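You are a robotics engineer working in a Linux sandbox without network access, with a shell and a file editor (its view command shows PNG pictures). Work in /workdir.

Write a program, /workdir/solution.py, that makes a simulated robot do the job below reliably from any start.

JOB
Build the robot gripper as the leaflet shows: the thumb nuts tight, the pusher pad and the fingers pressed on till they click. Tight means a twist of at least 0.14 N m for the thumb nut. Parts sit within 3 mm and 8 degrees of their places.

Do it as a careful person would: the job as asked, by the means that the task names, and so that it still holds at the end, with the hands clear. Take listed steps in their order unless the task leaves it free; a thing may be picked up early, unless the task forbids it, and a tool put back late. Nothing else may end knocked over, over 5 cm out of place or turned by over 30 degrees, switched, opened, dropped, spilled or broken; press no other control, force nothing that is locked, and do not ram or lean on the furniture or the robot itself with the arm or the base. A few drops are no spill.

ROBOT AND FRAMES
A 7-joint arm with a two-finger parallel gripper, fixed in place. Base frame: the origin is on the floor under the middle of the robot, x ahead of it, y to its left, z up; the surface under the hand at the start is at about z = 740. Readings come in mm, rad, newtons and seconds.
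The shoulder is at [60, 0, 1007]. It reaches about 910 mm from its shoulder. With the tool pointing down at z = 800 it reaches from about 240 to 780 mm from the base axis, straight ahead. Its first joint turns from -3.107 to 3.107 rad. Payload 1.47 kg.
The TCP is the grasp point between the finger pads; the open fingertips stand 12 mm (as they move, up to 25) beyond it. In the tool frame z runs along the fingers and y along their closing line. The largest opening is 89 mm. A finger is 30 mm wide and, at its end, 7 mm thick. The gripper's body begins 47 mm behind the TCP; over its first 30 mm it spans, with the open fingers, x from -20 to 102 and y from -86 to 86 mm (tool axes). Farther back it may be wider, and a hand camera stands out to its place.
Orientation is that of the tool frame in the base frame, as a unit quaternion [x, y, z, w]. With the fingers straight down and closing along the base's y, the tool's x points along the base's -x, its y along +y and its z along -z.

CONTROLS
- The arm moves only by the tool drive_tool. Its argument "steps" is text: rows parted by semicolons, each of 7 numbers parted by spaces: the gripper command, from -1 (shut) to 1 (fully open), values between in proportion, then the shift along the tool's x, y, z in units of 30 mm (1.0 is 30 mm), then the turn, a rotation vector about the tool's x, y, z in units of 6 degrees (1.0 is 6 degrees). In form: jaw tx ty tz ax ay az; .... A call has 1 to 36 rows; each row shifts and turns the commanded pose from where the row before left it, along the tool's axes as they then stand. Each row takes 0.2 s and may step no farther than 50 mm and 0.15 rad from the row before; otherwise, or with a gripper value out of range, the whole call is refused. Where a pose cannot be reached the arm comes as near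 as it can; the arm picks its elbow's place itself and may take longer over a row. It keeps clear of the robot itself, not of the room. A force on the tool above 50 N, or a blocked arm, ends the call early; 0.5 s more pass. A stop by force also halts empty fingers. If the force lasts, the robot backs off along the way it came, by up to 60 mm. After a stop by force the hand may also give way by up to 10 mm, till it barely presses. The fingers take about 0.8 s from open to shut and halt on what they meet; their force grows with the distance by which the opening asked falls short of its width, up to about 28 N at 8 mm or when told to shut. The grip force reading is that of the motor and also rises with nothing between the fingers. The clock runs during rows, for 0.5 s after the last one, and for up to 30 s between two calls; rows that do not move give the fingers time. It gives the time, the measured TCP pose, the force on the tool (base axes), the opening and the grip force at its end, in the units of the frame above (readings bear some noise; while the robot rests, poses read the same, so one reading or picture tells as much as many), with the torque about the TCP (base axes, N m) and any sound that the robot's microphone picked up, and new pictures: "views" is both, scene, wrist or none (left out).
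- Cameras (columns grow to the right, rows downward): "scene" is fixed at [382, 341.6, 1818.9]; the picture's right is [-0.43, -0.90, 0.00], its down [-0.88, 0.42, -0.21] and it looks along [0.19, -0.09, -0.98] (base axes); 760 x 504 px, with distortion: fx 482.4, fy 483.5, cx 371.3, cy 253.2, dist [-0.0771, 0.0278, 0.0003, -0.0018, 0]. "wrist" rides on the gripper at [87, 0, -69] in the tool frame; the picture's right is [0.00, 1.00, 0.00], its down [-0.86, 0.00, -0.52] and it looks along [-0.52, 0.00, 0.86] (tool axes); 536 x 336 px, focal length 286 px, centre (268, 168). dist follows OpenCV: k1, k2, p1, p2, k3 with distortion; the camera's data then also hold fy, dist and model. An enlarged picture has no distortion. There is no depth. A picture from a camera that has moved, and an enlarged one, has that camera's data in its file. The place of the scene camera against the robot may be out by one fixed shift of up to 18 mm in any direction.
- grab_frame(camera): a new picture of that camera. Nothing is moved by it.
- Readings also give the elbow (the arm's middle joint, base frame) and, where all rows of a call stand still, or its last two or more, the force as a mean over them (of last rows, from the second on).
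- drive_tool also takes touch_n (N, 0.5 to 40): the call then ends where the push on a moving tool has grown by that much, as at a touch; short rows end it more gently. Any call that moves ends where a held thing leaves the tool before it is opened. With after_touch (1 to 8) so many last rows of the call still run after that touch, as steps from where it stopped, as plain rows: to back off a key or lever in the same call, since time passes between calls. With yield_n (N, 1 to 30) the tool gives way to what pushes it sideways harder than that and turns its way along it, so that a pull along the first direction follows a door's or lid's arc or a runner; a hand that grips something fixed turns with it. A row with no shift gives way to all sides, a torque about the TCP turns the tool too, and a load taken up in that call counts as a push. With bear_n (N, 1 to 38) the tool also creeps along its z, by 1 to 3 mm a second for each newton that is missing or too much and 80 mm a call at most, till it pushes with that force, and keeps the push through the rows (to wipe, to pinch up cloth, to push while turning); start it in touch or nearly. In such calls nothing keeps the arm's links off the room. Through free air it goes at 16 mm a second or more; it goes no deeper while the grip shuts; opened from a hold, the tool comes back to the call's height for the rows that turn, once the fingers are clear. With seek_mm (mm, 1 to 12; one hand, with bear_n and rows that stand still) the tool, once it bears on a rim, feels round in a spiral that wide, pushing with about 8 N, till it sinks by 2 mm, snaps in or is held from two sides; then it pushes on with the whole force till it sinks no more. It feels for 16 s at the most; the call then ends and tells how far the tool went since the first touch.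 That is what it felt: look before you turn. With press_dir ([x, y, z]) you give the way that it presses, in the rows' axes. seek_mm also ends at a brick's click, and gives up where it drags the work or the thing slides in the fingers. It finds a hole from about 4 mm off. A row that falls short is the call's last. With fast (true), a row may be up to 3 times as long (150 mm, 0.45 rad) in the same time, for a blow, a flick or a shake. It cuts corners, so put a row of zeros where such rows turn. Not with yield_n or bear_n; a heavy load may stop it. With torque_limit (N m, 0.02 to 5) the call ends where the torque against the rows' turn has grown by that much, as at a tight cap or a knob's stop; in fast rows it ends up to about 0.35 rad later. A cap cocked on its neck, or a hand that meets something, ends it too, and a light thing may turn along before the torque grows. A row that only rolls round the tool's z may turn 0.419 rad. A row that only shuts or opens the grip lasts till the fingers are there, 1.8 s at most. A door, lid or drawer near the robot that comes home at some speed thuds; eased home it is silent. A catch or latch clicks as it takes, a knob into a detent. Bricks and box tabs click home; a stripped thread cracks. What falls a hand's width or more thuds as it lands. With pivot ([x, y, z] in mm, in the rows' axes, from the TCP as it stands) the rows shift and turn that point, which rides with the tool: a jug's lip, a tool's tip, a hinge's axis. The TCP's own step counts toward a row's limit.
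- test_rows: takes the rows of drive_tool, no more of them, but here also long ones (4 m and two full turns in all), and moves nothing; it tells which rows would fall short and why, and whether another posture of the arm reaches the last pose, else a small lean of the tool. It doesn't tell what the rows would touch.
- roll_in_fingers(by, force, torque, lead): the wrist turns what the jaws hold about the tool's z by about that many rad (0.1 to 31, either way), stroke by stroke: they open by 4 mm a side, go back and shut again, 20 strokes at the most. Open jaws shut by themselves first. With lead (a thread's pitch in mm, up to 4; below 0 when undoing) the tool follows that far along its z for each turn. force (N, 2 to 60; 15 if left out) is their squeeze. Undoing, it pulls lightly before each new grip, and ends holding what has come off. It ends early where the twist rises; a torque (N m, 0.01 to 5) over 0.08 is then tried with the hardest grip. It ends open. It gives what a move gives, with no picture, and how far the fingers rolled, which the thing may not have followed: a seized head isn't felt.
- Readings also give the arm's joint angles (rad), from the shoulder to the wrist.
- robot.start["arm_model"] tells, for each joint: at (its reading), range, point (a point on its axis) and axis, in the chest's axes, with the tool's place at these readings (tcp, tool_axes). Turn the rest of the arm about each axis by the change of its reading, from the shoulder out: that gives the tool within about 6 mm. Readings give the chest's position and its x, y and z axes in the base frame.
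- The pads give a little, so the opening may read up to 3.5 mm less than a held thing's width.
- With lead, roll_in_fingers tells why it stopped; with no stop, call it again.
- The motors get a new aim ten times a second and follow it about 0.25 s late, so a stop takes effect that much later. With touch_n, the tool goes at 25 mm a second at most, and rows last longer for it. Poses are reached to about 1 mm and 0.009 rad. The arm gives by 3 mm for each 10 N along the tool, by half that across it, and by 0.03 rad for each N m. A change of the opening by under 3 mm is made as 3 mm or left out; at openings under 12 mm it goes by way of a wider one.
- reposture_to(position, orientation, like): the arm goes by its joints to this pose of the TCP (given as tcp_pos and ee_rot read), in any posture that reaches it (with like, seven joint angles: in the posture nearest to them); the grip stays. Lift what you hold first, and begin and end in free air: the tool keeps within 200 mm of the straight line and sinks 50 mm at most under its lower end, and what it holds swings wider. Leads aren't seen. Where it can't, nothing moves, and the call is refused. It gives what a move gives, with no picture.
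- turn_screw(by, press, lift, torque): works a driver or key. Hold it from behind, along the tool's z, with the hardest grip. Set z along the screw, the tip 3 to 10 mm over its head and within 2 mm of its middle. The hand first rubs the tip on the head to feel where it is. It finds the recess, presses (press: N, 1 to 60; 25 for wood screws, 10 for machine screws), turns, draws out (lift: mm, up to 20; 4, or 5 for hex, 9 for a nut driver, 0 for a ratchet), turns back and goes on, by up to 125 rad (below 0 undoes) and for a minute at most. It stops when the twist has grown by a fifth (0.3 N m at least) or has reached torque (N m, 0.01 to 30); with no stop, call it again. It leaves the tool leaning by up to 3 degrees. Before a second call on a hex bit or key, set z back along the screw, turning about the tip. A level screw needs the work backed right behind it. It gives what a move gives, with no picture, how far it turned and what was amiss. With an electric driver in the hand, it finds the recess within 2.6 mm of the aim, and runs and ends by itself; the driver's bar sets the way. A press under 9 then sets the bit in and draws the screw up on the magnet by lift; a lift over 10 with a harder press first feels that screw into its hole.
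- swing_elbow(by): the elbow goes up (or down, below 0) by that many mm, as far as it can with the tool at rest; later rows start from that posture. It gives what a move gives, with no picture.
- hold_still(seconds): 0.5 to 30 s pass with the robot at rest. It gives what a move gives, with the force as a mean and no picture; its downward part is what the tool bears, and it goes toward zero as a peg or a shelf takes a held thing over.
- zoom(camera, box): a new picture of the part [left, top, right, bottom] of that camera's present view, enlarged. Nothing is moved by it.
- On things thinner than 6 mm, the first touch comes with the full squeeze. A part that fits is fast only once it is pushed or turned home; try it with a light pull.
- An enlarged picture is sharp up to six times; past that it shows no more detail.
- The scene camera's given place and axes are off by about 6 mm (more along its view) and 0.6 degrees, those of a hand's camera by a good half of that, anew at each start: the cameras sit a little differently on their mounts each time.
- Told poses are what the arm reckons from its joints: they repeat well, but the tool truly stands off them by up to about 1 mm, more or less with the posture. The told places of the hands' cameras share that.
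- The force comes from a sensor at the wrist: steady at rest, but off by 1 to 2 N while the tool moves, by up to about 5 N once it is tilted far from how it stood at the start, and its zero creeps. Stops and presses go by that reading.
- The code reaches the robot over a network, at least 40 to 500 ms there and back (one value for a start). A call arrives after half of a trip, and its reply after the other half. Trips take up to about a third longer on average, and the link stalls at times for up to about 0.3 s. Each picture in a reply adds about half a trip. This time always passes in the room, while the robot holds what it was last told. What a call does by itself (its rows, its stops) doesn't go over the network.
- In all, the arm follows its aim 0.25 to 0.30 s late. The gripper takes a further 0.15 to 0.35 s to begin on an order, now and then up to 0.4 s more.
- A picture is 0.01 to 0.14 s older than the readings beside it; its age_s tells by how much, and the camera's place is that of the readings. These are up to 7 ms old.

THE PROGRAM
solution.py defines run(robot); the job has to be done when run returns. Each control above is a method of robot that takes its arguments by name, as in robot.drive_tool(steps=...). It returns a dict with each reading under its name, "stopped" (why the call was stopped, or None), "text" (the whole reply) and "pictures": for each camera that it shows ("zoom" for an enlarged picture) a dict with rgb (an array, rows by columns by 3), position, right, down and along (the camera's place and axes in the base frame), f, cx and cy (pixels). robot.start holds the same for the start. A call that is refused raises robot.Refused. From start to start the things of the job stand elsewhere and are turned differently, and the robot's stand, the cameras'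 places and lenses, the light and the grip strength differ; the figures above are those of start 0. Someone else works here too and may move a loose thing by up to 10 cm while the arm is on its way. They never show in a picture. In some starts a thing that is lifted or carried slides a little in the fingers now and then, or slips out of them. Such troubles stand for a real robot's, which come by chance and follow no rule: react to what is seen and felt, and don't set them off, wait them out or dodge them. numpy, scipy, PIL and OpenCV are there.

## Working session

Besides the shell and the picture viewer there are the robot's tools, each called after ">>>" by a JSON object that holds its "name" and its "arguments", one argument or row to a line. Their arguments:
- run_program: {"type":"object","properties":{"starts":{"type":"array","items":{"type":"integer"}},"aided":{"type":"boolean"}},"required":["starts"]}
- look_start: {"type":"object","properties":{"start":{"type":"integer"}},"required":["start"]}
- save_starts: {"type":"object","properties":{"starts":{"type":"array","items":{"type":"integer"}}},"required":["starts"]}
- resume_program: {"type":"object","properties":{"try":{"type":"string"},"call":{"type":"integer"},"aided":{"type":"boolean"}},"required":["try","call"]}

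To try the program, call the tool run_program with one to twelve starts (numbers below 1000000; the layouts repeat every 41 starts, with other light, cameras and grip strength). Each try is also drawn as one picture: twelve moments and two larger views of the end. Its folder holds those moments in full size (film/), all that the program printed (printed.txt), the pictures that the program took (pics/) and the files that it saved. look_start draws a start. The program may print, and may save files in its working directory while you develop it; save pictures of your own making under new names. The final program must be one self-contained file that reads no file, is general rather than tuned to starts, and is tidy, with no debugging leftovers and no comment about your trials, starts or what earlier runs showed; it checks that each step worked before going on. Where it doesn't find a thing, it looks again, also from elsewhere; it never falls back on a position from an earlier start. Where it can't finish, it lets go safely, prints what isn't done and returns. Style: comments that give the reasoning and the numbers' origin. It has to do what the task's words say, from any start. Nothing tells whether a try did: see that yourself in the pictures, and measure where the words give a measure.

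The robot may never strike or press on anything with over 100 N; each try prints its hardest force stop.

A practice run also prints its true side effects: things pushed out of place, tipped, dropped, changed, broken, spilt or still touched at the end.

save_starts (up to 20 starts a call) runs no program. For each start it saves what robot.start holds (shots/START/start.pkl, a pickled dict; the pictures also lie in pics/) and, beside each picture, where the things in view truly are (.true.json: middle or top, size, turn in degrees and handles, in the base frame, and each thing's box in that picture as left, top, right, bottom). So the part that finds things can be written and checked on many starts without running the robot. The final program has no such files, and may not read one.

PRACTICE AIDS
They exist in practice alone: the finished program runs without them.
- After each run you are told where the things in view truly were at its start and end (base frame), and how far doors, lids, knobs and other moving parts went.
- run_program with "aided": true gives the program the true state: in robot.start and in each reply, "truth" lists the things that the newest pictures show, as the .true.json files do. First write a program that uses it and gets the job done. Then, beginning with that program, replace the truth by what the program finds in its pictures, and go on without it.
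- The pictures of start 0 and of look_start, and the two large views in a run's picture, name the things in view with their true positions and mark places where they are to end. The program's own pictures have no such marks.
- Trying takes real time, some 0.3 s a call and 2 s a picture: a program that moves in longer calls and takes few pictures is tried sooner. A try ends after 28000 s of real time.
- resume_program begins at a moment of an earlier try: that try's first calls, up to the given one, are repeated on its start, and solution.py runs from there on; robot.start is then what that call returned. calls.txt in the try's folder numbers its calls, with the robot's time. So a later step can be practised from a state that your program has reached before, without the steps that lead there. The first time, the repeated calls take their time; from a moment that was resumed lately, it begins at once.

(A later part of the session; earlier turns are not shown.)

>>> {"name": "run_program", "arguments": {
  "starts": [83,85,87,89,92,96,99,101,103,106,108,110]
}}

```text
start 83: the program ran to its end; ended at 865 s after 375 calls; force stops 0; side effects: none; picture: runs/054_start83/film.png
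truly, at the start (base frame, mm): gripper body middle [566.0, 82.0, 780.0], turned 138.0 degrees; red spring middle [634.0, 349.0, 777.0], turned -87.0 degrees; piston middle [554.0, 344.0, 796.0], turned -87.0 degrees; base jaw middle [440.0, 518.0, 779.0], turned -87.0 degrees; grip sleeve middle [493.0, -143.0, 770.0], turned -87.0 degrees; base jaw middle [444.0, 433.0, 779.0], turned -87.0 degrees; grip sleeve middle [498.0, -228.0, 770.0], turned -87.0 degrees; base jaw middle [449.0, 348.0, 779.0], turned -87.0 degrees; grip sleeve middle [503.0, -313.0, 770.0], turned -87.0 degrees; gripper cover middle [577.0, 486.0, 770.0], turned -87.0 degrees; gripper finger middle [413.0, -147.0, 778.0], turned -87.0 degrees; thumb nut middle [573.0, -138.0, 767.0], turned -87.0 degrees; gripper finger middle [418.0, -232.0, 778.0], turned -87.0 degrees; thumb nut middle [578.0, -223.0, 767.0], turned -87.0 degrees; gripper finger middle [423.0, -317.0, 778.0], turned -87.0 degrees; thumb nut middle [582.0, -308.0, 767.0], turned -87.0 degrees
truly, at the end (base frame, mm): gripper body middle [566.0, 82.0, 780.0], turned 138.0 degrees; piston middle [566.0, 81.0, 802.0], turned -138.0 degrees; base jaw middle [542.0, 55.0, 807.0], turned -132.0 degrees; grip sleeve middle [493.0, -143.0, 770.0], turned -87.0 degrees; base jaw middle [554.0, 116.0, 807.0], turned 108.0 degrees; grip sleeve middle [498.0, -228.0, 770.0], turned -87.0 degrees; base jaw middle [601.0, 74.0, 807.0], turned -12.0 degrees; grip sleeve middle [503.0, -313.0, 770.0], turned -87.0 degrees; gripper cover middle [566.0, 81.0, 814.0], turned -102.0 degrees; gripper finger middle [413.0, -147.0, 778.0], turned -87.0 degrees; thumb nut middle [573.0, -138.0, 767.0], turned -87.0 degrees; gripper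 finger middle [418.0, -232.0, 778.0], turned -87.0 degrees; thumb nut middle [578.0, -223.0, 767.0], turned -87.0 degrees; gripper finger middle [423.0, -317.0, 778.0], turned -87.0 degrees; thumb nut middle [582.0, -308.0, 767.0], turned -87.0 degrees; pusher pad middle [505.0, 391.0, 768.0], turned -87.0 degrees
#37 Setback: the spring slipped out of the fingers.
#92 Setback: the piston slipped out of the fingers.
#129 Setback: the fingers didn't get the piston.
#198 Setback: the jaw slipped out of the fingers.
#260 Setback: a fallen jaw had to be stood up.
#331 Setback: the cover slipped out of the fingers.

start 85: the program ran to its end; ended at 530 s after 266 calls; force stops 0; side effects: none; picture: runs/054_start85/film.png
truly, at the start (base frame, mm): gripper body middle [487.0, 59.0, 780.0], turned -135.0 degrees; red spring middle [647.0, 324.0, 777.0], turned -72.0 degrees; piston middle [570.0, 300.0, 796.0], turned -72.0 degrees; base jaw middle [416.0, 440.0, 779.0], turned -72.0 degrees; grip sleeve middle [542.0, -173.0, 770.0], turned -99.0 degrees; base jaw middle [441.0, 359.0, 779.0], turned -72.0 degrees; grip sleeve middle [529.0, -257.0, 770.0], turned -99.0 degrees; base jaw middle [467.0, 278.0, 779.0], turned -72.0 degrees; grip sleeve middle [517.0, -341.0, 770.0], turned -99.0 degrees; gripper cover middle [557.0, 442.0, 770.0], turned -72.0 degrees; gripper finger middle [463.0, -161.0, 778.0], turned -99.0 degrees; thumb nut middle [621.0, -184.0, 767.0], turned -99.0 degrees; gripper finger middle [450.0, -245.0, 778.0], turned -99.0 degrees; thumb nut middle [608.0, -269.0, 767.0], turned -99.0 degrees; gripper finger middle [438.0, -329.0, 778.0], turned -99.0 degrees; thumb nut middle [596.0, -353.0, 767.0], turned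 -99.0 degrees
truly, at the end (base frame, mm): gripper body middle [487.0, 59.0, 780.0], turned -135.0 degrees; red spring middle [487.0, 59.0, 781.0], turned 120.0 degrees; piston middle [600.0, 151.0, 757.0], turned -157.0 degrees; base jaw middle [416.0, 440.0, 779.0], turned -72.0 degrees; grip sleeve middle [542.0, -173.0, 770.0], turned -99.0 degrees; base jaw middle [441.0, 359.0, 779.0], turned -72.0 degrees; grip sleeve middle [529.0, -257.0, 770.0], turned -99.0 degrees; base jaw middle [467.0, 278.0, 779.0], turned -72.0 degrees; grip sleeve middle [517.0, -341.0, 770.0], turned -99.0 degrees; gripper cover middle [557.0, 442.0, 770.0], turned -72.0 degrees; gripper finger middle [463.0, -161.0, 778.0], turned -99.0 degrees; thumb nut middle [621.0, -184.0, 767.0], turned -99.0 degrees; gripper finger middle [450.0, -245.0, 778.0], turned -99.0 degrees; thumb nut middle [608.0, -269.0, 767.0], turned -99.0 degrees; gripper finger middle [438.0, -329.0, 778.0], turned -99.0 degrees; thumb nut middle [596.0, -353.0, 767.0], turned -99.0 degrees
#37 Setback: the spring slipped out of the fingers.
#81 Setback: a fallen spring had to be stood up.
#138 Setback: the piston slipped out of the fingers.
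#181 Setback: the piston slipped out of the fingers.
#266 DEADEND no piston was found within reach

start 87: the program ran to its end; ended at 1540 s after 820 calls; force stops 0; side effects: none; picture: runs/054_start87/film.png
truly, at the start (base frame, mm): gripper body middle [570.0, -70.0, 780.0], turned 88.0 degrees; red spring middle [723.0, 164.0, 777.0], turned -80.0 degrees; piston middle [645.0, 150.0, 796.0], turned -80.0 degrees; base jaw middle [510.0, 309.0, 779.0], turned -80.0 degrees; grip sleeve middle [584.0, -264.0, 770.0], turned -99.0 degrees; base jaw middle [525.0, 225.0, 779.0], turned -80.0 degrees; grip sleeve middle [571.0, -348.0, 770.0], turned -99.0 degrees; base jaw middle [540.0, 141.0, 779.0], turned -80.0 degrees; grip sleeve middle [558.0, -432.0, 770.0], turned -99.0 degrees; gripper cover middle [650.0, 293.0, 770.0], turned -80.0 degrees; gripper finger middle [505.0, -252.0, 778.0], turned -99.0 degrees; thumb nut middle [663.0, -277.0, 767.0], turned -99.0 degrees; gripper finger middle [492.0, -336.0, 778.0], turned -99.0 degrees; thumb nut middle [650.0, -361.0, 767.0], turned -99.0 degrees; gripper finger middle [479.0, -420.0, 778.0], turned -99.0 degrees; thumb nut middle [637.0, -445.0, 767.0], turned -99.0 degrees
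truly, at the end (base frame, mm): gripper body middle [570.0, -70.0, 780.0], turned 88.0 degrees; piston middle [645.0, 150.0, 796.0], turned -80.0 degrees; grip sleeve middle [539.0, -270.0, 770.0], turned -43.0 degrees; base jaw middle [525.0, 225.0, 779.0], turned -80.0 degrees; grip sleeve middle [571.0, -348.0, 770.0], turned -99.0 degrees; base jaw middle [540.0, 141.0, 779.0], turned -80.0 degrees; grip sleeve middle [558.0, -432.0, 770.0], turned -99.0 degrees; gripper finger middle [539.0, -185.0, 758.0], turned -117.0 degrees; thumb nut middle [609.0, -213.0, 749.0], turned -89.0 degrees; gripper finger middle [493.0, -336.0, 778.0], turned -99.0 degrees; thumb nut middle [614.0, -279.0, 767.0], turned -70.0 degrees; gripper finger middle [479.0, -420.0, 778.0], turned -99.0 degrees; thumb nut middle [637.0, -445.0, 767.0], turned -99.0 degrees; pusher pad middle [590.0, 191.0, 768.0], turned -80.0 degrees; gripper fittings board middle [571.0, -348.0, 750.0], turned -99.0 degrees
#37 Setback: the thumb nut slipped out of the fingers.
#82 GOT thumb nut
#119 Setback: the finger slipped out of the fingers.
#155 GOT finger
#192 Setback: the sleeve slipped out of the fingers.
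#237 Setback: a fallen sleeve had to be stood up.
#280 GOT sleeve
#334 Setback: the thumb nut slipped out of the fingers.
#374 GOT thumb nut
#417 Setback: the finger slipped out of the fingers.
#455 GOT finger
#503 Setback: the sleeve slipped out of the fingers.
#534 Setback: the fingers didn't get the fallen sleeve.
#603 Setback: the fallen sleeve is too close to something.
#647 Setback: a fallen sleeve had to be stood up.
#699 GOT sleeve
#753 Setback: the thumb nut slipped out of the fingers.
#814 GOT thumb nut

start 89: the program ran to its end; ended at 334 s after 175 calls; force stops 0; side effects: none; picture: runs/054_start89/film.png
truly, at the start (base frame, mm): gripper body middle [511.0, -30.0, 780.0], turned -5.0 degrees; red spring middle [670.0, 187.0, 777.0], turned -100.0 degrees; piston middle [591.0, 201.0, 796.0], turned -100.0 degrees; base jaw middle [519.0, 396.0, 779.0], turned -100.0 degrees; grip sleeve middle [573.0, -247.0, 770.0], turned -102.0 degrees; base jaw middle [504.0, 312.0, 779.0], turned -100.0 degrees; grip sleeve middle [555.0, -330.0, 770.0], turned -102.0 degrees; base jaw middle [490.0, 229.0, 779.0], turned -100.0 degrees; grip sleeve middle [538.0, -413.0, 770.0], turned -102.0 degrees; gripper cover middle [645.0, 333.0, 770.0], turned -100.0 degrees; gripper finger middle [495.0, -230.0, 778.0], turned -102.0 degrees; thumb nut middle [651.0, -264.0, 767.0], turned -102.0 degrees; gripper finger middle [477.0, -313.0, 778.0], turned -102.0 degrees; thumb nut middle [634.0, -347.0, 767.0], turned -102.0 degrees; gripper finger middle [459.0, -397.0, 778.0], turned -102.0 degrees; thumb nut middle [616.0, -430.0, 767.0], turned -102.0 degrees
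truly, at the end (base frame, mm): gripper body middle [511.0, -30.0, 780.0], turned -5.0 degrees; red spring middle [510.0, -30.0, 781.0], turned -144.0 degrees; piston middle [539.0, 70.0, 757.0], turned 78.0 degrees; base jaw middle [519.0, 396.0, 779.0], turned -100.0 degrees; grip sleeve middle [573.0, -247.0, 770.0], turned -102.0 degrees; base jaw middle [504.0, 312.0, 779.0], turned -100.0 degrees; grip sleeve middle [555.0, -330.0, 770.0], turned -102.0 degrees; base jaw middle [490.0, 229.0, 779.0], turned -100.0 degrees; grip sleeve middle [538.0, -413.0, 770.0], turned -102.0 degrees; gripper cover middle [645.0, 333.0, 770.0], turned -100.0 degrees; gripper finger middle [495.0, -230.0, 778.0], turned -102.0 degrees; thumb nut middle [651.0, -264.0, 767.0], turned -102.0 degrees; gripper finger middle [477.0, -313.0, 778.0], turned -102.0 degrees; thumb nut middle [634.0, -347.0, 767.0], turned -102.0 degrees; gripper finger middle [459.0, -397.0, 778.0], turned -102.0 degrees; thumb nut middle [616.0, -430.0, 767.0], turned -102.0 degrees
#37 Setback: the spring slipped out of the fingers.
#88 Setback: the piston slipped out of the fingers.
#175 DEADEND no piston was found within reach

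start 92: the program ran to its end; ended at 2079 s after 1013 calls; force stops 0; side effects: none; picture: runs/054_start92/film.png
truly, at the start (base frame, mm): gripper body middle [551.0, 18.0, 780.0], turned 40.0 degrees; red spring middle [683.0, 228.0, 777.0], turned -93.0 degrees; piston middle [603.0, 232.0, 796.0], turned -93.0 degrees; base jaw middle [506.0, 417.0, 779.0], turned -93.0 degrees; grip sleeve middle [606.0, -244.0, 770.0], turned -122.0 degrees; base jaw middle [502.0, 332.0, 779.0], turned -93.0 degrees; grip sleeve middle [561.0, -317.0, 770.0], turned -122.0 degrees; base jaw middle [498.0, 247.0, 779.0], turned -93.0 degrees; grip sleeve middle [516.0, -389.0, 770.0], turned -122.0 degrees; gripper cover middle [639.0, 370.0, 770.0], turned -93.0 degrees; gripper finger middle [537.0, -202.0, 778.0], turned -122.0 degrees; thumb nut middle [674.0, -286.0, 767.0], turned -122.0 degrees; gripper finger middle [493.0, -274.0, 778.0], turned -122.0 degrees; thumb nut middle [629.0, -359.0, 767.0], turned -122.0 degrees; gripper finger middle [448.0, -347.0, 778.0], turned -122.0 degrees; thumb nut middle [584.0, -431.0, 767.0], turned -122.0 degrees
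truly, at the end (base frame, mm): gripper body middle [551.0, 18.0, 780.0], turned 40.0 degrees; grip sleeve middle [606.0, -244.0, 770.0], turned -122.0 degrees; grip sleeve middle [561.0, -317.0, 770.0], turned -122.0 degrees; base jaw middle [498.0, 247.0, 779.0], turned -93.0 degrees; grip sleeve middle [516.0, -389.0, 770.0], turned -122.0 degrees; gripper finger middle [553.0, -135.0, 758.0], turned -111.0 degrees; thumb nut middle [553.0, -183.0, 767.0], turned 166.0 degrees; gripper finger middle [493.0, -274.0, 778.0], turned -122.0 degrees; thumb nut middle [629.0, -359.0, 767.0], turned -122.0 degrees; gripper finger middle [448.0, -347.0, 778.0], turned -122.0 degrees; thumb nut middle [584.0, -431.0, 767.0], turned -122.0 degrees; pusher pad middle [558.0, 284.0, 768.0], turned -93.0 degrees; gripper fittings board middle [561.0, -317.0, 750.0], turned -122.0 degrees; robot gripper leaflet middle [900.0, 12.0, 873.0], turned -91.0 degrees
#37 Setback: the thumb nut slipped out of the fingers.
#70 Setback: the fingers didn't get the fallen thumb nut.
#116 Setback: a fallen thumb nut had to be stood up.
#152 Setback: the fingers didn't get the fallen thumb nut.
#194 Setback: the thumb nut is too close to something.
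#230 Setback: the fingers didn't get the fallen thumb nut.
#274 Setback: the thumb nut is too close to something.
#321 GOT thumb nut
#360 Setback: the finger slipped out of the fingers.
#398 GOT finger
#442 Setback: the fingers didn't get the sleeve.
#480 Setback: the sleeve is too close to something.
#521 Setback: the fingers didn't get the sleeve.
#561 Setback: the sleeve is too close to something.
#602 Setback: the fingers didn't get the sleeve.
#642 Setback: the sleeve is too close to something.
#683 Setback: the fingers didn't get the sleeve.
#725 Setback: the sleeve is too close to something.
#768 Setback: the fingers didn't get the sleeve.
#808 Setback: the sleeve is too close to something.
#813 DEADEND the sleeve couldn't be fitted
#868 Setback: a fallen thumb nut had to be stood up.
#907 Setback: a fallen thumb nut had to be stood up.
#953 Setback: the thumb nut slipped out of the fingers.
#1007 GOT thumb nut

start 96: the program ran to its end; ended at 656 s after 289 calls; force stops 0; side effects: none; picture: runs/054_start96/film.png
truly, at the start (base frame, mm): gripper body middle [639.0, -13.0, 780.0], turned -179.0 degrees; red spring middle [677.0, 197.0, 777.0], turned -90.0 degrees; piston middle [597.0, 197.0, 796.0], turned -90.0 degrees; base jaw middle [491.0, 377.0, 779.0], turned -90.0 degrees; grip sleeve middle [574.0, -253.0, 770.0], turned -117.0 degrees; base jaw middle [492.0, 292.0, 779.0], turned -90.0 degrees; grip sleeve middle [536.0, -329.0, 770.0], turned -117.0 degrees; base jaw middle [492.0, 207.0, 779.0], turned -90.0 degrees; grip sleeve middle [498.0, -405.0, 770.0], turned -117.0 degrees; gripper cover middle [626.0, 337.0, 770.0], turned -90.0 degrees; gripper finger middle [502.0, -217.0, 778.0], turned -117.0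 degrees; thumb nut middle [645.0, -289.0, 767.0], turned -117.0 degrees; gripper finger middle [464.0, -293.0, 778.0], turned -117.0 degrees; thumb nut middle [607.0, -365.0, 767.0], turned -117.0 degrees; gripper finger middle [426.0, -369.0, 778.0], turned -117.0 degrees; thumb nut middle [569.0, -441.0, 767.0], turned -117.0 degrees
truly, at the end (base frame, mm): gripper body middle [639.0, -13.0, 780.0], turned -179.0 degrees; piston middle [639.0, -13.0, 802.0], turned 164.0 degrees; base jaw middle [607.0, 4.0, 807.0], turned 151.0 degrees; grip sleeve middle [574.0, -253.0, 770.0], turned -117.0 degrees; base jaw middle [670.0, 6.0, 807.0], turned 31.0 degrees; grip sleeve middle [536.0, -329.0, 770.0], turned -117.0 degrees; base jaw middle [640.0, -49.0, 807.0], turned -89.0 degrees; grip sleeve middle [498.0, -405.0, 770.0], turned -117.0 degrees; gripper cover middle [639.0, -13.0, 814.0], turned -179.0 degrees; gripper finger middle [502.0, -217.0, 778.0], turned -117.0 degrees; thumb nut middle [645.0, -289.0, 767.0], turned -117.0 degrees; gripper finger middle [464.0, -293.0, 778.0], turned -117.0 degrees; thumb nut middle [607.0, -365.0, 767.0], turned -117.0 degrees; gripper finger middle [426.0, -369.0, 778.0], turned -117.0 degrees; thumb nut middle [569.0, -441.0, 767.0], turned -117.0 degrees; pusher pad middle [538.0, 249.0, 768.0], turned -89.0 degrees
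#39 Setback: the spring slipped out of the fingers.
#93 Setback: the piston slipped out of the fingers.
#166 Setback: the jaw slipped out of the fingers.
#239 Setback: the cover slipped out of the fingers.

start 99: the program ran to its end; ended at 1691 s after 840 calls; force stops 0; side effects: none; picture: runs/054_start99/film.png
truly, at the start (base frame, mm): gripper body middle [500.0, 62.0, 780.0], turned -170.0 degrees; red spring middle [653.0, 310.0, 777.0], turned -76.0 degrees; piston middle [576.0, 290.0, 796.0], turned -76.0 degrees; base jaw middle [429.0, 439.0, 779.0], turned -76.0 degrees; grip sleeve middle [518.0, -170.0, 770.0], turned -116.0 degrees; base jaw middle [450.0, 356.0, 779.0], turned -76.0 degrees; grip sleeve middle [481.0, -247.0, 770.0], turned -116.0 degrees; base jaw middle [471.0, 274.0, 779.0], turned -76.0 degrees; grip sleeve middle [444.0, -323.0, 770.0], turned -116.0 degrees; gripper cover middle [570.0, 433.0, 770.0], turned -76.0 degrees; gripper finger middle [446.0, -135.0, 778.0], turned -116.0 degrees; thumb nut middle [590.0, -206.0, 767.0], turned -116.0 degrees; gripper finger middle [409.0, -212.0, 778.0], turned -116.0 degrees; thumb nut middle [553.0, -282.0, 767.0], turned -116.0 degrees; gripper finger middle [372.0, -288.0, 778.0], turned -116.0 degrees; thumb nut middle [516.0, -358.0, 767.0], turned -116.0 degrees
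truly, at the end (base frame, mm): gripper body middle [500.0, 62.0, 780.0], turned -170.0 degrees; red spring middle [653.0, 310.0, 777.0], turned -76.0 degrees; piston middle [576.0, 290.0, 796.0], turned -76.0 degrees; base jaw middle [429.0, 439.0, 779.0], turned -76.0 degrees; grip sleeve middle [525.0, -165.0, 770.0], turned -151.0 degrees; base jaw middle [450.0, 356.0, 779.0], turned -76.0 degrees; grip sleeve middle [481.0, -247.0, 770.0], turned -116.0 degrees; base jaw middle [471.0, 274.0, 779.0], turned -76.0 degrees; grip sleeve middle [444.0, -323.0, 770.0], turned -116.0 degrees; gripper cover middle [570.0, 433.0, 770.0], turned -76.0 degrees; gripper finger middle [399.0, 188.0, 748.0], turned -26.0 degrees; thumb nut middle [634.0, -70.0, 747.0], turned -120.0 degrees; gripper finger middle [451.0, -114.0, 778.0], turned -117.0 degrees; thumb nut middle [535.0, -218.0, 767.0], turned -83.0 degrees; gripper finger middle [372.0, -288.0, 778.0], turned -116.0 degrees; thumb nut middle [516.0, -358.0, 767.0], turned -116.0 degrees
#37 Setback: the thumb nut slipped out of the fingers.
#69 GOT thumb nut
#104 Setback: the finger slipped out of the fingers.
#137 Setback: the fingers didn't get the fallen finger.
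#178 Setback: the fallen finger is too close to something.
#222 Setback: a fallen finger had to be stood up.
#258 GOT finger
#295 Setback: the sleeve slipped out of the fingers.
#329 GOT sleeve
#372 Setback: the thumb nut slipped out of the fingers.
#410 GOT thumb nut
#452 Setback: the finger slipped out of the fingers.
#490 Setback: the finger slipped out of the fingers.
#532 GOT finger
#571 Setback: the sleeve slipped out of the fingers.
#605 GOT sleeve
#648 Setback: the thumb nut slipped out of the fingers.
#693 Setback: a fallen thumb nut had to be stood up.
#731 Setback: the fingers didn't get the thumb nut.
#785 Setback: the thumb nut is too close to something.
#834 GOT thumb nut

start 101: the program ran to its end; ended at 554 s after 302 calls; force stops 0; side effects: none; picture: runs/054_start101/film.png
truly, at the start (base frame, mm): gripper body middle [509.0, 92.0, 780.0], turned -2.0 degrees; red spring middle [685.0, 325.0, 777.0], turned -84.0 degrees; piston middle [605.0, 316.0, 796.0], turned -84.0 degrees; base jaw middle [482.0, 484.0, 779.0], turned -84.0 degrees; grip sleeve middle [508.0, -98.0, 770.0], turned -95.0 degrees; base jaw middle [491.0, 400.0, 779.0], turned -84.0 degrees; grip sleeve middle [501.0, -183.0, 770.0], turned -95.0 degrees; base jaw middle [500.0, 315.0, 779.0], turned -84.0 degrees; grip sleeve middle [494.0, -267.0, 770.0], turned -95.0 degrees; gripper cover middle [620.0, 459.0, 770.0], turned -84.0 degrees; gripper finger middle [429.0, -91.0, 778.0], turned -95.0 degrees; thumb nut middle [588.0, -105.0, 767.0], turned -95.0 degrees; gripper finger middle [421.0, -176.0, 778.0], turned -95.0 degrees; thumb nut middle [581.0, -190.0, 767.0], turned -95.0 degrees; gripper finger middle [414.0, -260.0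, 778.0], turned -95.0 degrees; thumb nut middle [573.0, -274.0, 767.0], turned -95.0 degrees
truly, at the end (base frame, mm): gripper body middle [509.0, 92.0, 780.0], turned -2.0 degrees; red spring middle [683.0, 268.0, 750.0], turned -144.0 degrees; piston middle [509.0, 93.0, 800.0], turned -147.0 degrees; base jaw middle [510.0, 129.0, 807.0], turned 88.0 degrees; grip sleeve middle [508.0, -98.0, 770.0], turned -95.0 degrees; base jaw middle [478.0, 76.0, 807.0], turned -151.0 degrees; grip sleeve middle [501.0, -183.0, 770.0], turned -95.0 degrees; base jaw middle [540.0, 74.0, 807.0], turned -32.0 degrees; grip sleeve middle [494.0, -267.0, 770.0], turned -95.0 degrees; gripper cover middle [509.0, 93.0, 814.0], turned -121.0 degrees; gripper finger middle [429.0, -91.0, 778.0], turned -95.0 degrees; thumb nut middle [588.0, -105.0, 767.0], turned -95.0 degrees; gripper finger middle [421.0, -176.0, 778.0], turned -95.0 degrees; thumb nut middle [581.0, -190.0, 767.0], turned -95.0 degrees; gripper finger middle [414.0, -260.0, 778.0], turned -95.0 degrees; thumb nut middle [573.0, -274.0, 767.0], turned -95.0 degrees
#37 Setback: the spring slipped out of the fingers.
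#142 DEADEND no spring was found within reach
#148 Setback: the piston slipped out of the fingers.
#254 Setback: the cover slipped out of the fingers.

start 103: the program ran to its end; ended at 1600 s after 801 calls; force stops 0; side effects: none; picture: runs/054_start103/film.png
truly, at the start (base frame, mm): gripper body middle [578.0, 152.0, 780.0], turned 138.0 degrees; red spring middle [690.0, 381.0, 777.0], turned -78.0 degrees; piston middle [612.0, 365.0, 796.0], turned -78.0 degrees; base jaw middle [472.0, 519.0, 779.0], turned -78.0 degrees; grip sleeve middle [569.0, -73.0, 770.0], turned -80.0 degrees; base jaw middle [490.0, 436.0, 779.0], turned -78.0 degrees; grip sleeve middle [584.0, -156.0, 770.0], turned -80.0 degrees; base jaw middle [507.0, 353.0, 779.0], turned -78.0 degrees; grip sleeve middle [600.0, -240.0, 770.0], turned -80.0 degrees; gripper cover middle [612.0, 508.0, 770.0], turned -78.0 degrees; gripper finger middle [490.0, -87.0, 778.0], turned -80.0 degrees; thumb nut middle [648.0, -58.0, 767.0], turned -80.0 degrees; gripper finger middle [506.0, -171.0, 778.0], turned -80.0 degrees; thumb nut middle [663.0, -142.0, 767.0], turned -80.0 degrees; gripper finger middle [521.0, -255.0, 778.0], turned -80.0 degrees; thumb nut middle [678.0, -226.0, 767.0], turned -80.0 degrees
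truly, at the end (base frame, mm): gripper body middle [578.0, 152.0, 780.0], turned 138.0 degrees; red spring middle [690.0, 381.0, 777.0], turned -78.0 degrees; piston middle [612.0, 365.0, 796.0], turned -78.0 degrees; base jaw middle [472.0, 519.0, 779.0], turned -78.0 degrees; grip sleeve middle [564.0, -59.0, 770.0], turned -98.0 degrees; base jaw middle [490.0, 436.0, 779.0], turned -78.0 degrees; grip sleeve middle [594.0, -157.0, 770.0], turned -78.0 degrees; base jaw middle [507.0, 353.0, 779.0], turned -78.0 degrees; grip sleeve middle [600.0, -240.0, 770.0], turned -80.0 degrees; gripper cover middle [612.0, 508.0, 770.0], turned -78.0 degrees; gripper finger middle [522.0, 87.0, 758.0], turned -133.0 degrees; thumb nut middle [563.0, -17.0, 747.0], turned -114.0 degrees; gripper finger middle [507.0, -171.0, 778.0], turned -79.0 degrees; thumb nut middle [663.0, -142.0, 767.0], turned -80.0 degrees; gripper finger middle [521.0, -255.0, 778.0], turned -80.0 degrees; thumb nut middle [678.0, -226.0, 767.0], turned -80.0 degrees
#37 Setback: the thumb nut slipped out of the fingers.
#71 GOT thumb nut
#108 Setback: the finger slipped out of the fingers.
#141 Setback: the fingers didn't get the fallen finger.
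#182 Setback: the fallen finger is too close to something.
#234 Setback: a fallen finger had to be stood up.
#274 GOT finger
#315 Setback: the sleeve slipped out of the fingers.
#355 GOT sleeve
#408 Setback: the thumb nut slipped out of the fingers.
#448 Setback: the fingers didn't get the thumb nut.
#502 GOT thumb nut
#551 Setback: the finger slipped out of the fingers.
#599 GOT finger
#642 Setback: the sleeve slipped out of the fingers.
#680 GOT sleeve
#739 Setback: the thumb nut slipped out of the fingers.
#795 GOT thumb nut

start 106: the program ran to its end; ended at 1651 s after 797 calls; force stops 0; side effects: none; picture: runs/054_start106/film.png
truly, at the start (base frame, mm): gripper body middle [511.0, -61.0, 780.0], turned 141.0 degrees; red spring middle [686.0, 135.0, 777.0], turned -82.0 degrees; piston middle [606.0, 124.0, 796.0], turned -82.0 degrees; base jaw middle [477.0, 288.0, 779.0], turned -82.0 degrees; grip sleeve middle [567.0, -301.0, 770.0], turned -107.0 degrees; base jaw middle [489.0, 203.0, 779.0], turned -82.0 degrees; grip sleeve middle [543.0, -382.0, 770.0], turned -107.0 degrees; base jaw middle [501.0, 119.0, 779.0], turned -82.0 degrees; grip sleeve middle [518.0, -463.0, 770.0], turned -107.0 degrees; gripper cover middle [617.0, 266.0, 770.0], turned -82.0 degrees; gripper finger middle [491.0, -277.0, 778.0], turned -107.0 degrees; thumb nut middle [644.0, -324.0, 767.0], turned -107.0 degrees; gripper finger middle [466.0, -359.0, 778.0], turned -107.0 degrees; thumb nut middle [619.0, -405.0, 767.0], turned -107.0 degrees; gripper finger middle [442.0, -440.0, 778.0], turned -107.0 degrees; thumb nut middle [595.0, -487.0, 767.0], turned -107.0 degrees
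truly, at the end (base frame, mm): gripper body middle [511.0, -61.0, 780.0], turned 141.0 degrees; red spring middle [686.0, 135.0, 777.0], turned -82.0 degrees; piston middle [606.0, 124.0, 796.0], turned -82.0 degrees; base jaw middle [477.0, 288.0, 779.0], turned -82.0 degrees; grip sleeve middle [564.0, -304.0, 770.0], turned -105.0 degrees; base jaw middle [489.0, 203.0, 779.0], turned -82.0 degrees; grip sleeve middle [543.0, -382.0, 770.0], turned -107.0 degrees; base jaw middle [501.0, 119.0, 779.0], turned -82.0 degrees; grip sleeve middle [518.0, -463.0, 770.0], turned -107.0 degrees; gripper cover middle [617.0, 266.0, 770.0], turned -82.0 degrees; gripper finger middle [511.0, -281.0, 778.0], turned 157.0 degrees; thumb nut middle [596.0, -233.0, 747.0], turned -69.0 degrees; gripper finger middle [467.0, -359.0, 778.0], turned -107.0 degrees; thumb nut middle [598.0, -251.0, 749.0], turned 2.0 degrees; gripper finger middle [442.0, -440.0, 778.0], turned -107.0 degrees; thumb nut middle [589.0, -482.0, 767.0], turned -111.0 degrees
#37 Setback: the thumb nut slipped out of the fingers.
#74 GOT thumb nut
#111 Setback: the finger slipped out of the fingers.
#149 GOT finger
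#186 Setback: the sleeve slipped out of the fingers.
#222 GOT sleeve
#273 Setback: the thumb nut slipped out of the fingers.
#319 GOT thumb nut
#360 Setback: the finger slipped out of the fingers.
#394 GOT finger
#437 Setback: the sleeve slipped out of the fingers.
#475 GOT sleeve
#554 Setback: the thumb nut slipped out of the fingers.
#596 GOT thumb nut
#637 Setback: the finger slipped out of the fingers.
#672 Setback: the fingers didn't get the fallen finger.
#709 Setback: the fallen finger is too close to something.
#753 Setback: a fallen finger had to be stood up.
#791 GOT finger

start 108: the program ran to its end; ended at 1669 s after 846 calls; force stops 0; side effects: none; picture: runs/054_start108/film.png
truly, at the start (base frame, mm): gripper body middle [444.0, 45.0, 780.0], turned 132.0 degrees; red spring middle [572.0, 266.0, 777.0], turned -85.0 degrees; piston middle [492.0, 258.0, 796.0], turned -85.0 degrees; base jaw middle [371.0, 428.0, 779.0], turned -85.0 degrees; grip sleeve middle [397.0, -172.0, 770.0], turned -75.0 degrees; base jaw middle [379.0, 343.0, 779.0], turned -85.0 degrees; grip sleeve middle [419.0, -254.0, 770.0], turned -75.0 degrees; base jaw middle [387.0, 258.0, 779.0], turned -85.0 degrees; grip sleeve middle [441.0, -336.0, 770.0], turned -75.0 degrees; gripper cover middle [509.0, 400.0, 770.0], turned -85.0 degrees; gripper finger middle [320.0, -192.0, 778.0], turned -75.0 degrees; thumb nut middle [475.0, -152.0, 767.0], turned -75.0 degrees; gripper finger middle [342.0, -275.0, 778.0], turned -75.0 degrees; thumb nut middle [496.0, -234.0, 767.0], turned -75.0 degrees; gripper finger middle [363.0, -357.0, 778.0], turned -75.0 degrees; thumb nut middle [518.0, -316.0, 767.0], turned -75.0 degrees
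truly, at the end (base frame, mm): gripper body middle [444.0, 45.0, 780.0], turned 132.0 degrees; red spring middle [572.0, 266.0, 777.0], turned -85.0 degrees; piston middle [492.0, 258.0, 796.0], turned -85.0 degrees; base jaw middle [371.0, 428.0, 779.0], turned -85.0 degrees; grip sleeve middle [421.0, -263.0, 770.0], turned -9.0 degrees; base jaw middle [379.0, 343.0, 779.0], turned -85.0 degrees; grip sleeve middle [419.0, -179.0, 770.0], turned -67.0 degrees; base jaw middle [387.0, 258.0, 779.0], turned -85.0 degrees; grip sleeve middle [441.0, -336.0, 770.0], turned -75.0 degrees; gripper cover middle [509.0, 400.0, 770.0], turned -85.0 degrees; gripper finger middle [327.0, -189.0, 778.0], turned -74.0 degrees; thumb nut middle [466.0, -92.0, 747.0], turned -49.0 degrees; gripper finger middle [342.0, -275.0, 778.0], turned -75.0 degrees; thumb nut middle [497.0, -234.0, 767.0], turned -75.0 degrees; gripper finger middle [363.0, -357.0, 778.0], turned -75.0 degrees; thumb nut middle [518.0, -316.0, 767.0], turned -75.0 degrees
#37 Setback: the thumb nut slipped out of the fingers.
#76 Setback: a fallen thumb nut had to be stood up.
#108 GOT thumb nut
#143 Setback: the finger slipped out of the fingers.
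#175 GOT finger
#212 Setback: the sleeve slipped out of the fingers.
#248 GOT sleeve
#289 Setback: the thumb nut slipped out of the fingers.
#325 GOT thumb nut
#366 Setback: the finger slipped out of the fingers.
#400 GOT finger
#441 Setback: the sleeve slipped out of the fingers.
#478 Setback: the fingers didn't get the sleeve.
#527 GOT sleeve
#568 Setback: the thumb nut slipped out of the fingers.
#606 GOT thumb nut
#650 Setback: the finger slipped out of the fingers.
#689 GOT finger
#743 Setback: the sleeve slipped out of the fingers.
#789 Setback: the sleeve is too close to something.
#840 GOT sleeve

start 110: the program ran to its end; ended at 500 s after 248 calls; force stops 0; side effects: none; picture: runs/054_start110/film.png
truly, at the start (base frame, mm): gripper body middle [523.0, 62.0, 780.0], turned -148.0 degrees; red spring middle [633.0, 300.0, 777.0], turned -83.0 degrees; piston middle [553.0, 290.0, 796.0], turned -83.0 degrees; base jaw middle [426.0, 455.0, 779.0], turned -83.0 degrees; grip sleeve middle [488.0, -144.0, 770.0], turned -97.0 degrees; base jaw middle [437.0, 371.0, 779.0], turned -83.0 degrees; grip sleeve middle [477.0, -229.0, 770.0], turned -97.0 degrees; base jaw middle [448.0, 287.0, 779.0], turned -83.0 degrees; grip sleeve middle [466.0, -313.0, 770.0], turned -97.0 degrees; gripper cover middle [565.0, 433.0, 770.0], turned -83.0 degrees; gripper finger middle [408.0, -134.0, 778.0], turned -97.0 degrees; thumb nut middle [567.0, -155.0, 767.0], turned -97.0 degrees; gripper finger middle [397.0, -219.0, 778.0], turned -97.0 degrees; thumb nut middle [556.0, -239.0, 767.0], turned -97.0 degrees; gripper finger middle [387.0, -303.0, 778.0], turned -97.0 degrees; thumb nut middle [545.0, -323.0, 767.0], turned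 -97.0 degrees
truly, at the end (base frame, mm): gripper body middle [523.0, 62.0, 780.0], turned -148.0 degrees; piston middle [523.0, 62.0, 802.0], turned -32.0 degrees; base jaw middle [542.0, 31.0, 807.0], turned -58.0 degrees; grip sleeve middle [488.0, -144.0, 770.0], turned -97.0 degrees; base jaw middle [488.0, 61.0, 807.0], turned -177.0 degrees; base jaw middle [540.0, 93.0, 807.0], turned 62.0 degrees; grip sleeve middle [466.0, -313.0, 770.0], turned -97.0 degrees; gripper cover middle [524.0, 62.0, 814.0], turned -148.0 degrees; gripper finger middle [408.0, -134.0, 778.0], turned -97.0 degrees; gripper finger middle [397.0, -219.0, 778.0], turned -97.0 degrees; gripper finger middle [387.0, -303.0, 778.0], turned -97.0 degrees; thumb nut middle [545.0, -323.0, 767.0], turned -97.0 degrees; pusher pad middle [500.0, 332.0, 768.0], turned -84.0 degrees; robot gripper leaflet middle [837.0, -35.0, 873.0], turned -90.0 degrees; gripper fittings board middle [477.0, -229.0, 750.0], turned -97.0 degrees; gripper parts board middle [526.0, 382.0, 755.0], turned -83.0 degrees
#37 Setback: the spring slipped out of the fingers.
#88 Setback: the piston slipped out of the fingers.
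#198 Setback: the cover slipped out of the fingers.
```

```bash
cd /workdir; f(){ sed -n "/$2/,/$3/p" runs/054_start$1/trace.txt | grep -v -E "drive [0-9]+  |repos" | cut -c1-165 | head -${4:-25}; echo; }; f 85 "DROP piston" "DEADEND" 40; f 89 "DROP piston" "DEADEND"; f 101 "DROP spring" "DEADEND"; f 92 "=== step 13" "too close" 30
```

```text
DROP piston f=0.49
!!! Setback: the piston slipped out of the fingers.
=== retry at call 138
  v022 body sup=0.95 at=[487.33  59.09 741.47] yaw=-45.4 d=[ 0.08  0.07  0.19  0.    0.   -0.02] px/mm=2.1
  v023 piston sup=0.12 at=[488.95  57.98 767.59] yaw=-45.4 d=[1.92 0.38 0.12 0.   0.   0.  ] px/mm=3.4
stray piston [595. 317.] U=0.00 
stray piston [531. 217.] U=0.89 1@1 0.16 | 1@21 0.16 | 0@1 0.19
  v024 fallen piston sup=0.16 at=[541.32 195.95 741.35] yaw=55.3 d=[ 0.  0. -0. -0. -0. -0.] px/mm=2.3
stray piston [544. 189.] U=0.94 1@1 0.17 | 0@21 0.19
  v025 fallen piston sup=0.17 at=[539.32 192.25 740.81] yaw=-119.3 d=[ 0. -0.  0. -0.  0.  0.] px/mm=2.3
stray piston [643. 324.] U=0.04 0@1 0.40 | 0@21 0.40 | 1@1 0.12
  v026 fallen piston sup=0.40 at=[646.04 300.64 741.28] yaw=107.0 d=[ 0.  0.  0. -0. -0.  0.] px/mm=2.3
  v027 piston sup=0.31 at=[547.81 206.64 761.28] yaw=-0.0 d=[ 7.65 -3.39  0.    0.    0.    0.  ] px/mm=4.1
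  v028 piston sup=0.89 at=[548.15 208.   741.28] yaw=-0.0 d=[ 8.   -2.04  0.    0.    0.    0.  ] px/mm=3.9
  v029 piston sup=0.79 at=[548.31 208.63 741.28] yaw=-0.0 d=[0.16 0.63 0.   0.   0.   0.  ] px/mm=2.4
  plan wrist=0 lean=0 clutter=0.15
  #178 drive 11 {'touch_n': 5} t=356 p=[548.4 208.5 813. ] F=[-0.2  0.2 -0.1] w=24.8 M=-0.01 G=0.0  
!!! Setback: the piston slipped out of the fingers.
=== retry at call 181
  v030 body sup=0.96 at=[487.5   59.12 741.08] yaw=-45.4 d=[ 0.09  0.15 -0.2   0.    0.    0.01] px/mm=2.1
  v031 piston sup=0.16 at=[489.14  58.06 767.16] yaw=-45.4 d=[ 1.91  0.42  0.08  0.    0.   -0.  ] px/mm=3.4
stray piston [548. 209.] U=0.00 1@1 0.20 | 1@21 0.13
  v032 fallen piston sup=0.20 at=[569.7  191.97 741.34] yaw=125.5 d=[-0.  0.  0.  0. -0. -0.] px/mm=2.5
stray piston [595. 317.] U=0.00 
stray piston [561. 176.] U=0.24 
stray piston [615. 263.] U=0.00 1@21 0.13 | 1@1 0.10
  v033 fallen piston sup=0.13 at=[628.09 294.5  761.29] yaw=-151.0 d=[0. 0. 0. 0. 0. 0.] px/mm=2.5
stray piston [559. 245.] U=0.00 1@21 0.09 | 1@1 0.08
  v034 fallen piston sup=0.09 at=[541.12 267.33 761.24] yaw=5.2 d=[-0.  0.  0.  0. -0. -0.] px/mm=2.4
stray piston [641. 323.] U=0.04 0@21 0.40 | 0@1 0.40 | 0@1 0.28
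  v035 fallen piston sup=0.40 at=[652.62 304.26 761.33] yaw=107.1 d=[ 0.  0.  0.  0.  0. -0.] px/mm=2.4
!!! DEADEND no piston was found within reach

DROP piston f=0.32
!!! Setback: the piston slipped out of the fingers.
=== retry at call 88
  v016 body sup=0.91 at=[512.1  -30.6  742.27] yaw=-34.5 d=[ 0.07 -0.16 -0.31  0.    0.   -0.01] px/mm=2.1
  v017 piston sup=0.10 at=[514.88 -30.   767.97] yaw=-34.5 d=[ 1.95  2.07 -0.31  0.    0.   -0.  ] px/mm=3.4
stray piston [592. 201.] U=0.00 
stray piston [548.  87.] U=0.20 1@2 0.64 | 1@22 0.40 | 1@3 0.36
  v018 fallen piston sup=0.64 at=[540.88  71.14 742.34] yaw=-110.8 d=[ 0.  0.  0.  0.  0. -0.] px/mm=2.3
  #121 drive 6 {'touch_n': 8} t=235 p=[538.3  66.9 837.5] F=[-0.3 -0.1  0.1] w=52.6 M=0.01 G=0.1  
STAND piston 1 [540.88  71.14 742.59] -111
  v019 fallen piston sup=0.44 at=[540.33  69.57 742.59] yaw=-110.6 d=[1.66 0.04 0.   0.   0.   0.12] px/mm=2.5
  v020 piston sup=0.13 at=[545.16  69.27 742.59] yaw=-110.8 d=[ 0.23  4.66  0.    0.    0.   -0.  ] px/mm=2.5
stray piston [675. 186.] U=0.03 0@3 0.40 | 0@23 0.40 | 0@23 0.33
  v021 fallen piston sup=0.40 at=[664.26 167.31 742.61] yaw=80.1 d=[-0.  0.  0.  0. -0. -0.] px/mm=2.4
  #127 drive 6 {'touch_n': 8} t=260 p=[666.2 176.6 837.3] F=[-0.6  0.1 -0.2] w=52.6 M=0.03 G=0.0  
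STAND piston 0 [664.26 167.31 742.59] 80
  v022 fallen piston sup=0.02 at=[670.66 168.02 742.59] yaw=81.0 d=[ 1.8  -6.18  0.    0.    0.    0.94] px/mm=2.7
  v023 piston sup=0.05 at=[654.09 167.61 742.59] yaw=80.1 d=[-1.45 10.07  0.    0.    0.    0.  ] px/mm=2.7
!!! DEADEND no piston was found within reach

DROP spring f=0.29
!!! Setback: the spring slipped out of the fingers.
=== retry at call 37
  v007 body sup=0.83 at=[509.2   92.35 740.42] yaw=-31.7 d=[-0.11 -0.19 -0.39  0.    0.   -0.01] px/mm=2.2
  v008 spring sup=0.18 at=[510.23  88.14 764.1 ] yaw=-31.7 d=[ 3.08 -3.04 -0.32  0.    0.    0.  ] px/mm=7.1
stray spring [685. 325.] U=0.00 
stray spring [680. 256.] U=0.34 0@1 0.83 | 0@21 0.78
  v009 fallen spring sup=0.83 at=[682.95 266.82 740.86] yaw=126.5 d=[-0.  0.  0.  0.  0. -0.] px/mm=3.3
  #70 drive 6 {'touch_n': 8} t=121 p=[666.5 290.1 837.1] F=[-0.4 -0.7  0.1] w=29.1 M=0.02 G=0.1  
STAND spring 0 [682.95 266.82 740.81] 127
  v010 fallen spring sup=0.54 at=[688.44 260.28 740.81] yaw=128.0 d=[-8.53 -0.53  0.    0.    0.    1.5 ] px/mm=5.1
  v011 spring sup=0.24 at=[687.07 263.51 740.81] yaw=126.5 d=[-5.12 -1.34  0.    0.    0.    0.  ] px/mm=5.1
  #74 drive 5 {'touch_n': 8} t=131 p=[666.7 289.  857.1] F=[-0.7 -0.4 -0.2] w=29.1 M=0.03 G=0.1  
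STAND spring 0 [682.86 265.92 760.81] 124
  v012 fallen spring sup=0.24 at=[676.69 275.02 760.81] yaw=127.1 d=[11.  0.  0.  0.  0.  3.] px/mm=5.1
  v013 fallen spring sup=0.59 at=[686.31 262.7  740.81] yaw=130.1 d=[-4.6  -1.06  0.    0.    0.    6.  ] px/mm=4.7
  v014 spring sup=0.34 at=[678.6  272.67 740.81] yaw=124.1 d=[ 7.98 -0.26  0.    0.    0.    0.  ] px/mm=4.7
  v015 spring sup=0.41 at=[687.85 259.54 760.81] yaw=-0.0 d=[8.69 7.09 0.   0.   0.   0.  ] px/mm=4.3
  v016 spring sup=0.27 at=[687.59 258.91 740.81] yaw=-0.0 d=[8.43 6.45 0.   0.   0.   0.  ] px/mm=4.1
  v017 spring sup=0.39 at=[682.42 269.59 740.81] yaw=-0.0 d=[-1.77  0.21  0.    0.    0.    0.  ] px/mm=4.1
  v018 spring sup=0.33 at=[688.5  261.49 760.81] yaw=-0.0 d=[ 5.39 -2.81  0.    0.    0.    0.  ] px/mm=4.3
  v019 spring sup=0.29 at=[687.99 260.22 740.81] yaw=-0.0 d=[ 4.89 -4.08  0.    0.    0.    0.  ] px/mm=4.1
  v020 spring sup=0.37 at=[806.36   7.96 760.81] yaw=-0.0 d=[-2.36  4.15  0.    0.    0.    0.  ] px/mm=4.4
  v021 spring sup=0.37 at=[807.64   6.45 740.81] yaw=-0.0 d=[-1.09  2.64  0.    0.    0.    0.  ] px/mm=4.2
  v022 spring sup=0.25 at=[ 588.19 -107.08  760.81] yaw=-0.0 d=[1.32 2.21 0.   0.   0.   0.  ] px/mm=4.3

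=== step 13 sleeve at call 403 real 1060
stray sleeve [ 618. -106.] U=0.91 
stray sleeve [ 550. -120.] U=0.44 
stray sleeve [ 475. -197.] U=0.00 0@21 0.47
  v051 fallen sleeve sup=0.47 at=[ 490.43 -202.31  760.82] yaw=147.9 d=[ 0. -0.  0. -0.  0.  0.] px/mm=4.1
  #435 drive 5 {'touch_n': 8} t=920 p=[ 519.4 -220.9  857.4] F=[-1.1  0.4  1.7] w=26.8 M=0.0 G=0.2  
STAND sleeve 0 [ 490.43 -202.31  760.82] -32
  v052 fallen sleeve sup=0.04 at=[ 486.75 -208.07  760.82] yaw=-31.9 d=[-0.06 -6.83  0.    0.    0.    0.15] px/mm=5.9
  v053 fallen sleeve sup=0.04 at=[ 489.68 -199.21  740.82] yaw=-32.1 d=[-2.28  2.23  0.    0.    0.   -0.03] px/mm=5.6
  v054 sleeve sup=0.06 at=[ 495.06 -206.37  760.82] yaw=-32.1 d=[ 6.08 -0.98  0.    0.    0.   -0.  ] px/mm=5.9
  v055 sleeve sup=0.22 at=[ 634.98 -117.59  760.82] yaw=-0.0 d=[ 8.3 -4.9  0.   0.   0.   0. ] px/mm=4.4
  v056 sleeve sup=0.58 at=[ 631.17 -116.82  740.82] yaw=-0.0 d=[ 4.49 -4.13  0.    0.    0.    0.  ] px/mm=4.1
  plan wrist=0 lean=0 clutter=0.00
  #439 drive 13 {'touch_n': 5} t=930 p=[ 631.1 -117.2  777.5] F=[-0.7  0.1  1.3] w=26.8 M=0.02 G=0.0  
!!! Setback: the fingers didn't get the sleeve.
stray sleeve [ 631. -117.] U=0.92 0@1 0.21 | 0@21 0.17
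  v057 fallen sleeve sup=0.21 at=[ 626.79 -115.3   740.84] yaw=154.7 d=[ 0.  0.  0. -0.  0.  0.] px/mm=4.2
stray sleeve [ 551. -119.] U=0.00 
  v058 sleeve sup=0.24 at=[ 635.38 -117.38  760.82] yaw=-0.0 d=[ 8.81 -5.2   0.    0.    0.    0.  ] px/mm=4.4
  v059 sleeve sup=0.54 at=[ 631.65 -116.65  740.82] yaw=-0.0 d=[ 5.08 -4.47  0.    0.    0.    0.  ] px/mm=4.1
  plan wrist=0 lean=0 clutter=0.00
PULL sleeve [ 631.65 -116.65  740.82] -12
  #477 drive 11 {'touch_n': 5} t=1002 p=[ 631.2 -116.6  769.1] F=[-0.6  0.1  1. ] w=26.8 M=0.02 G=0.2  
ASIDE [ 538.73 -224.86  760.82] -25 0.9551556
!!! Setback: the sleeve is too close to something.
```

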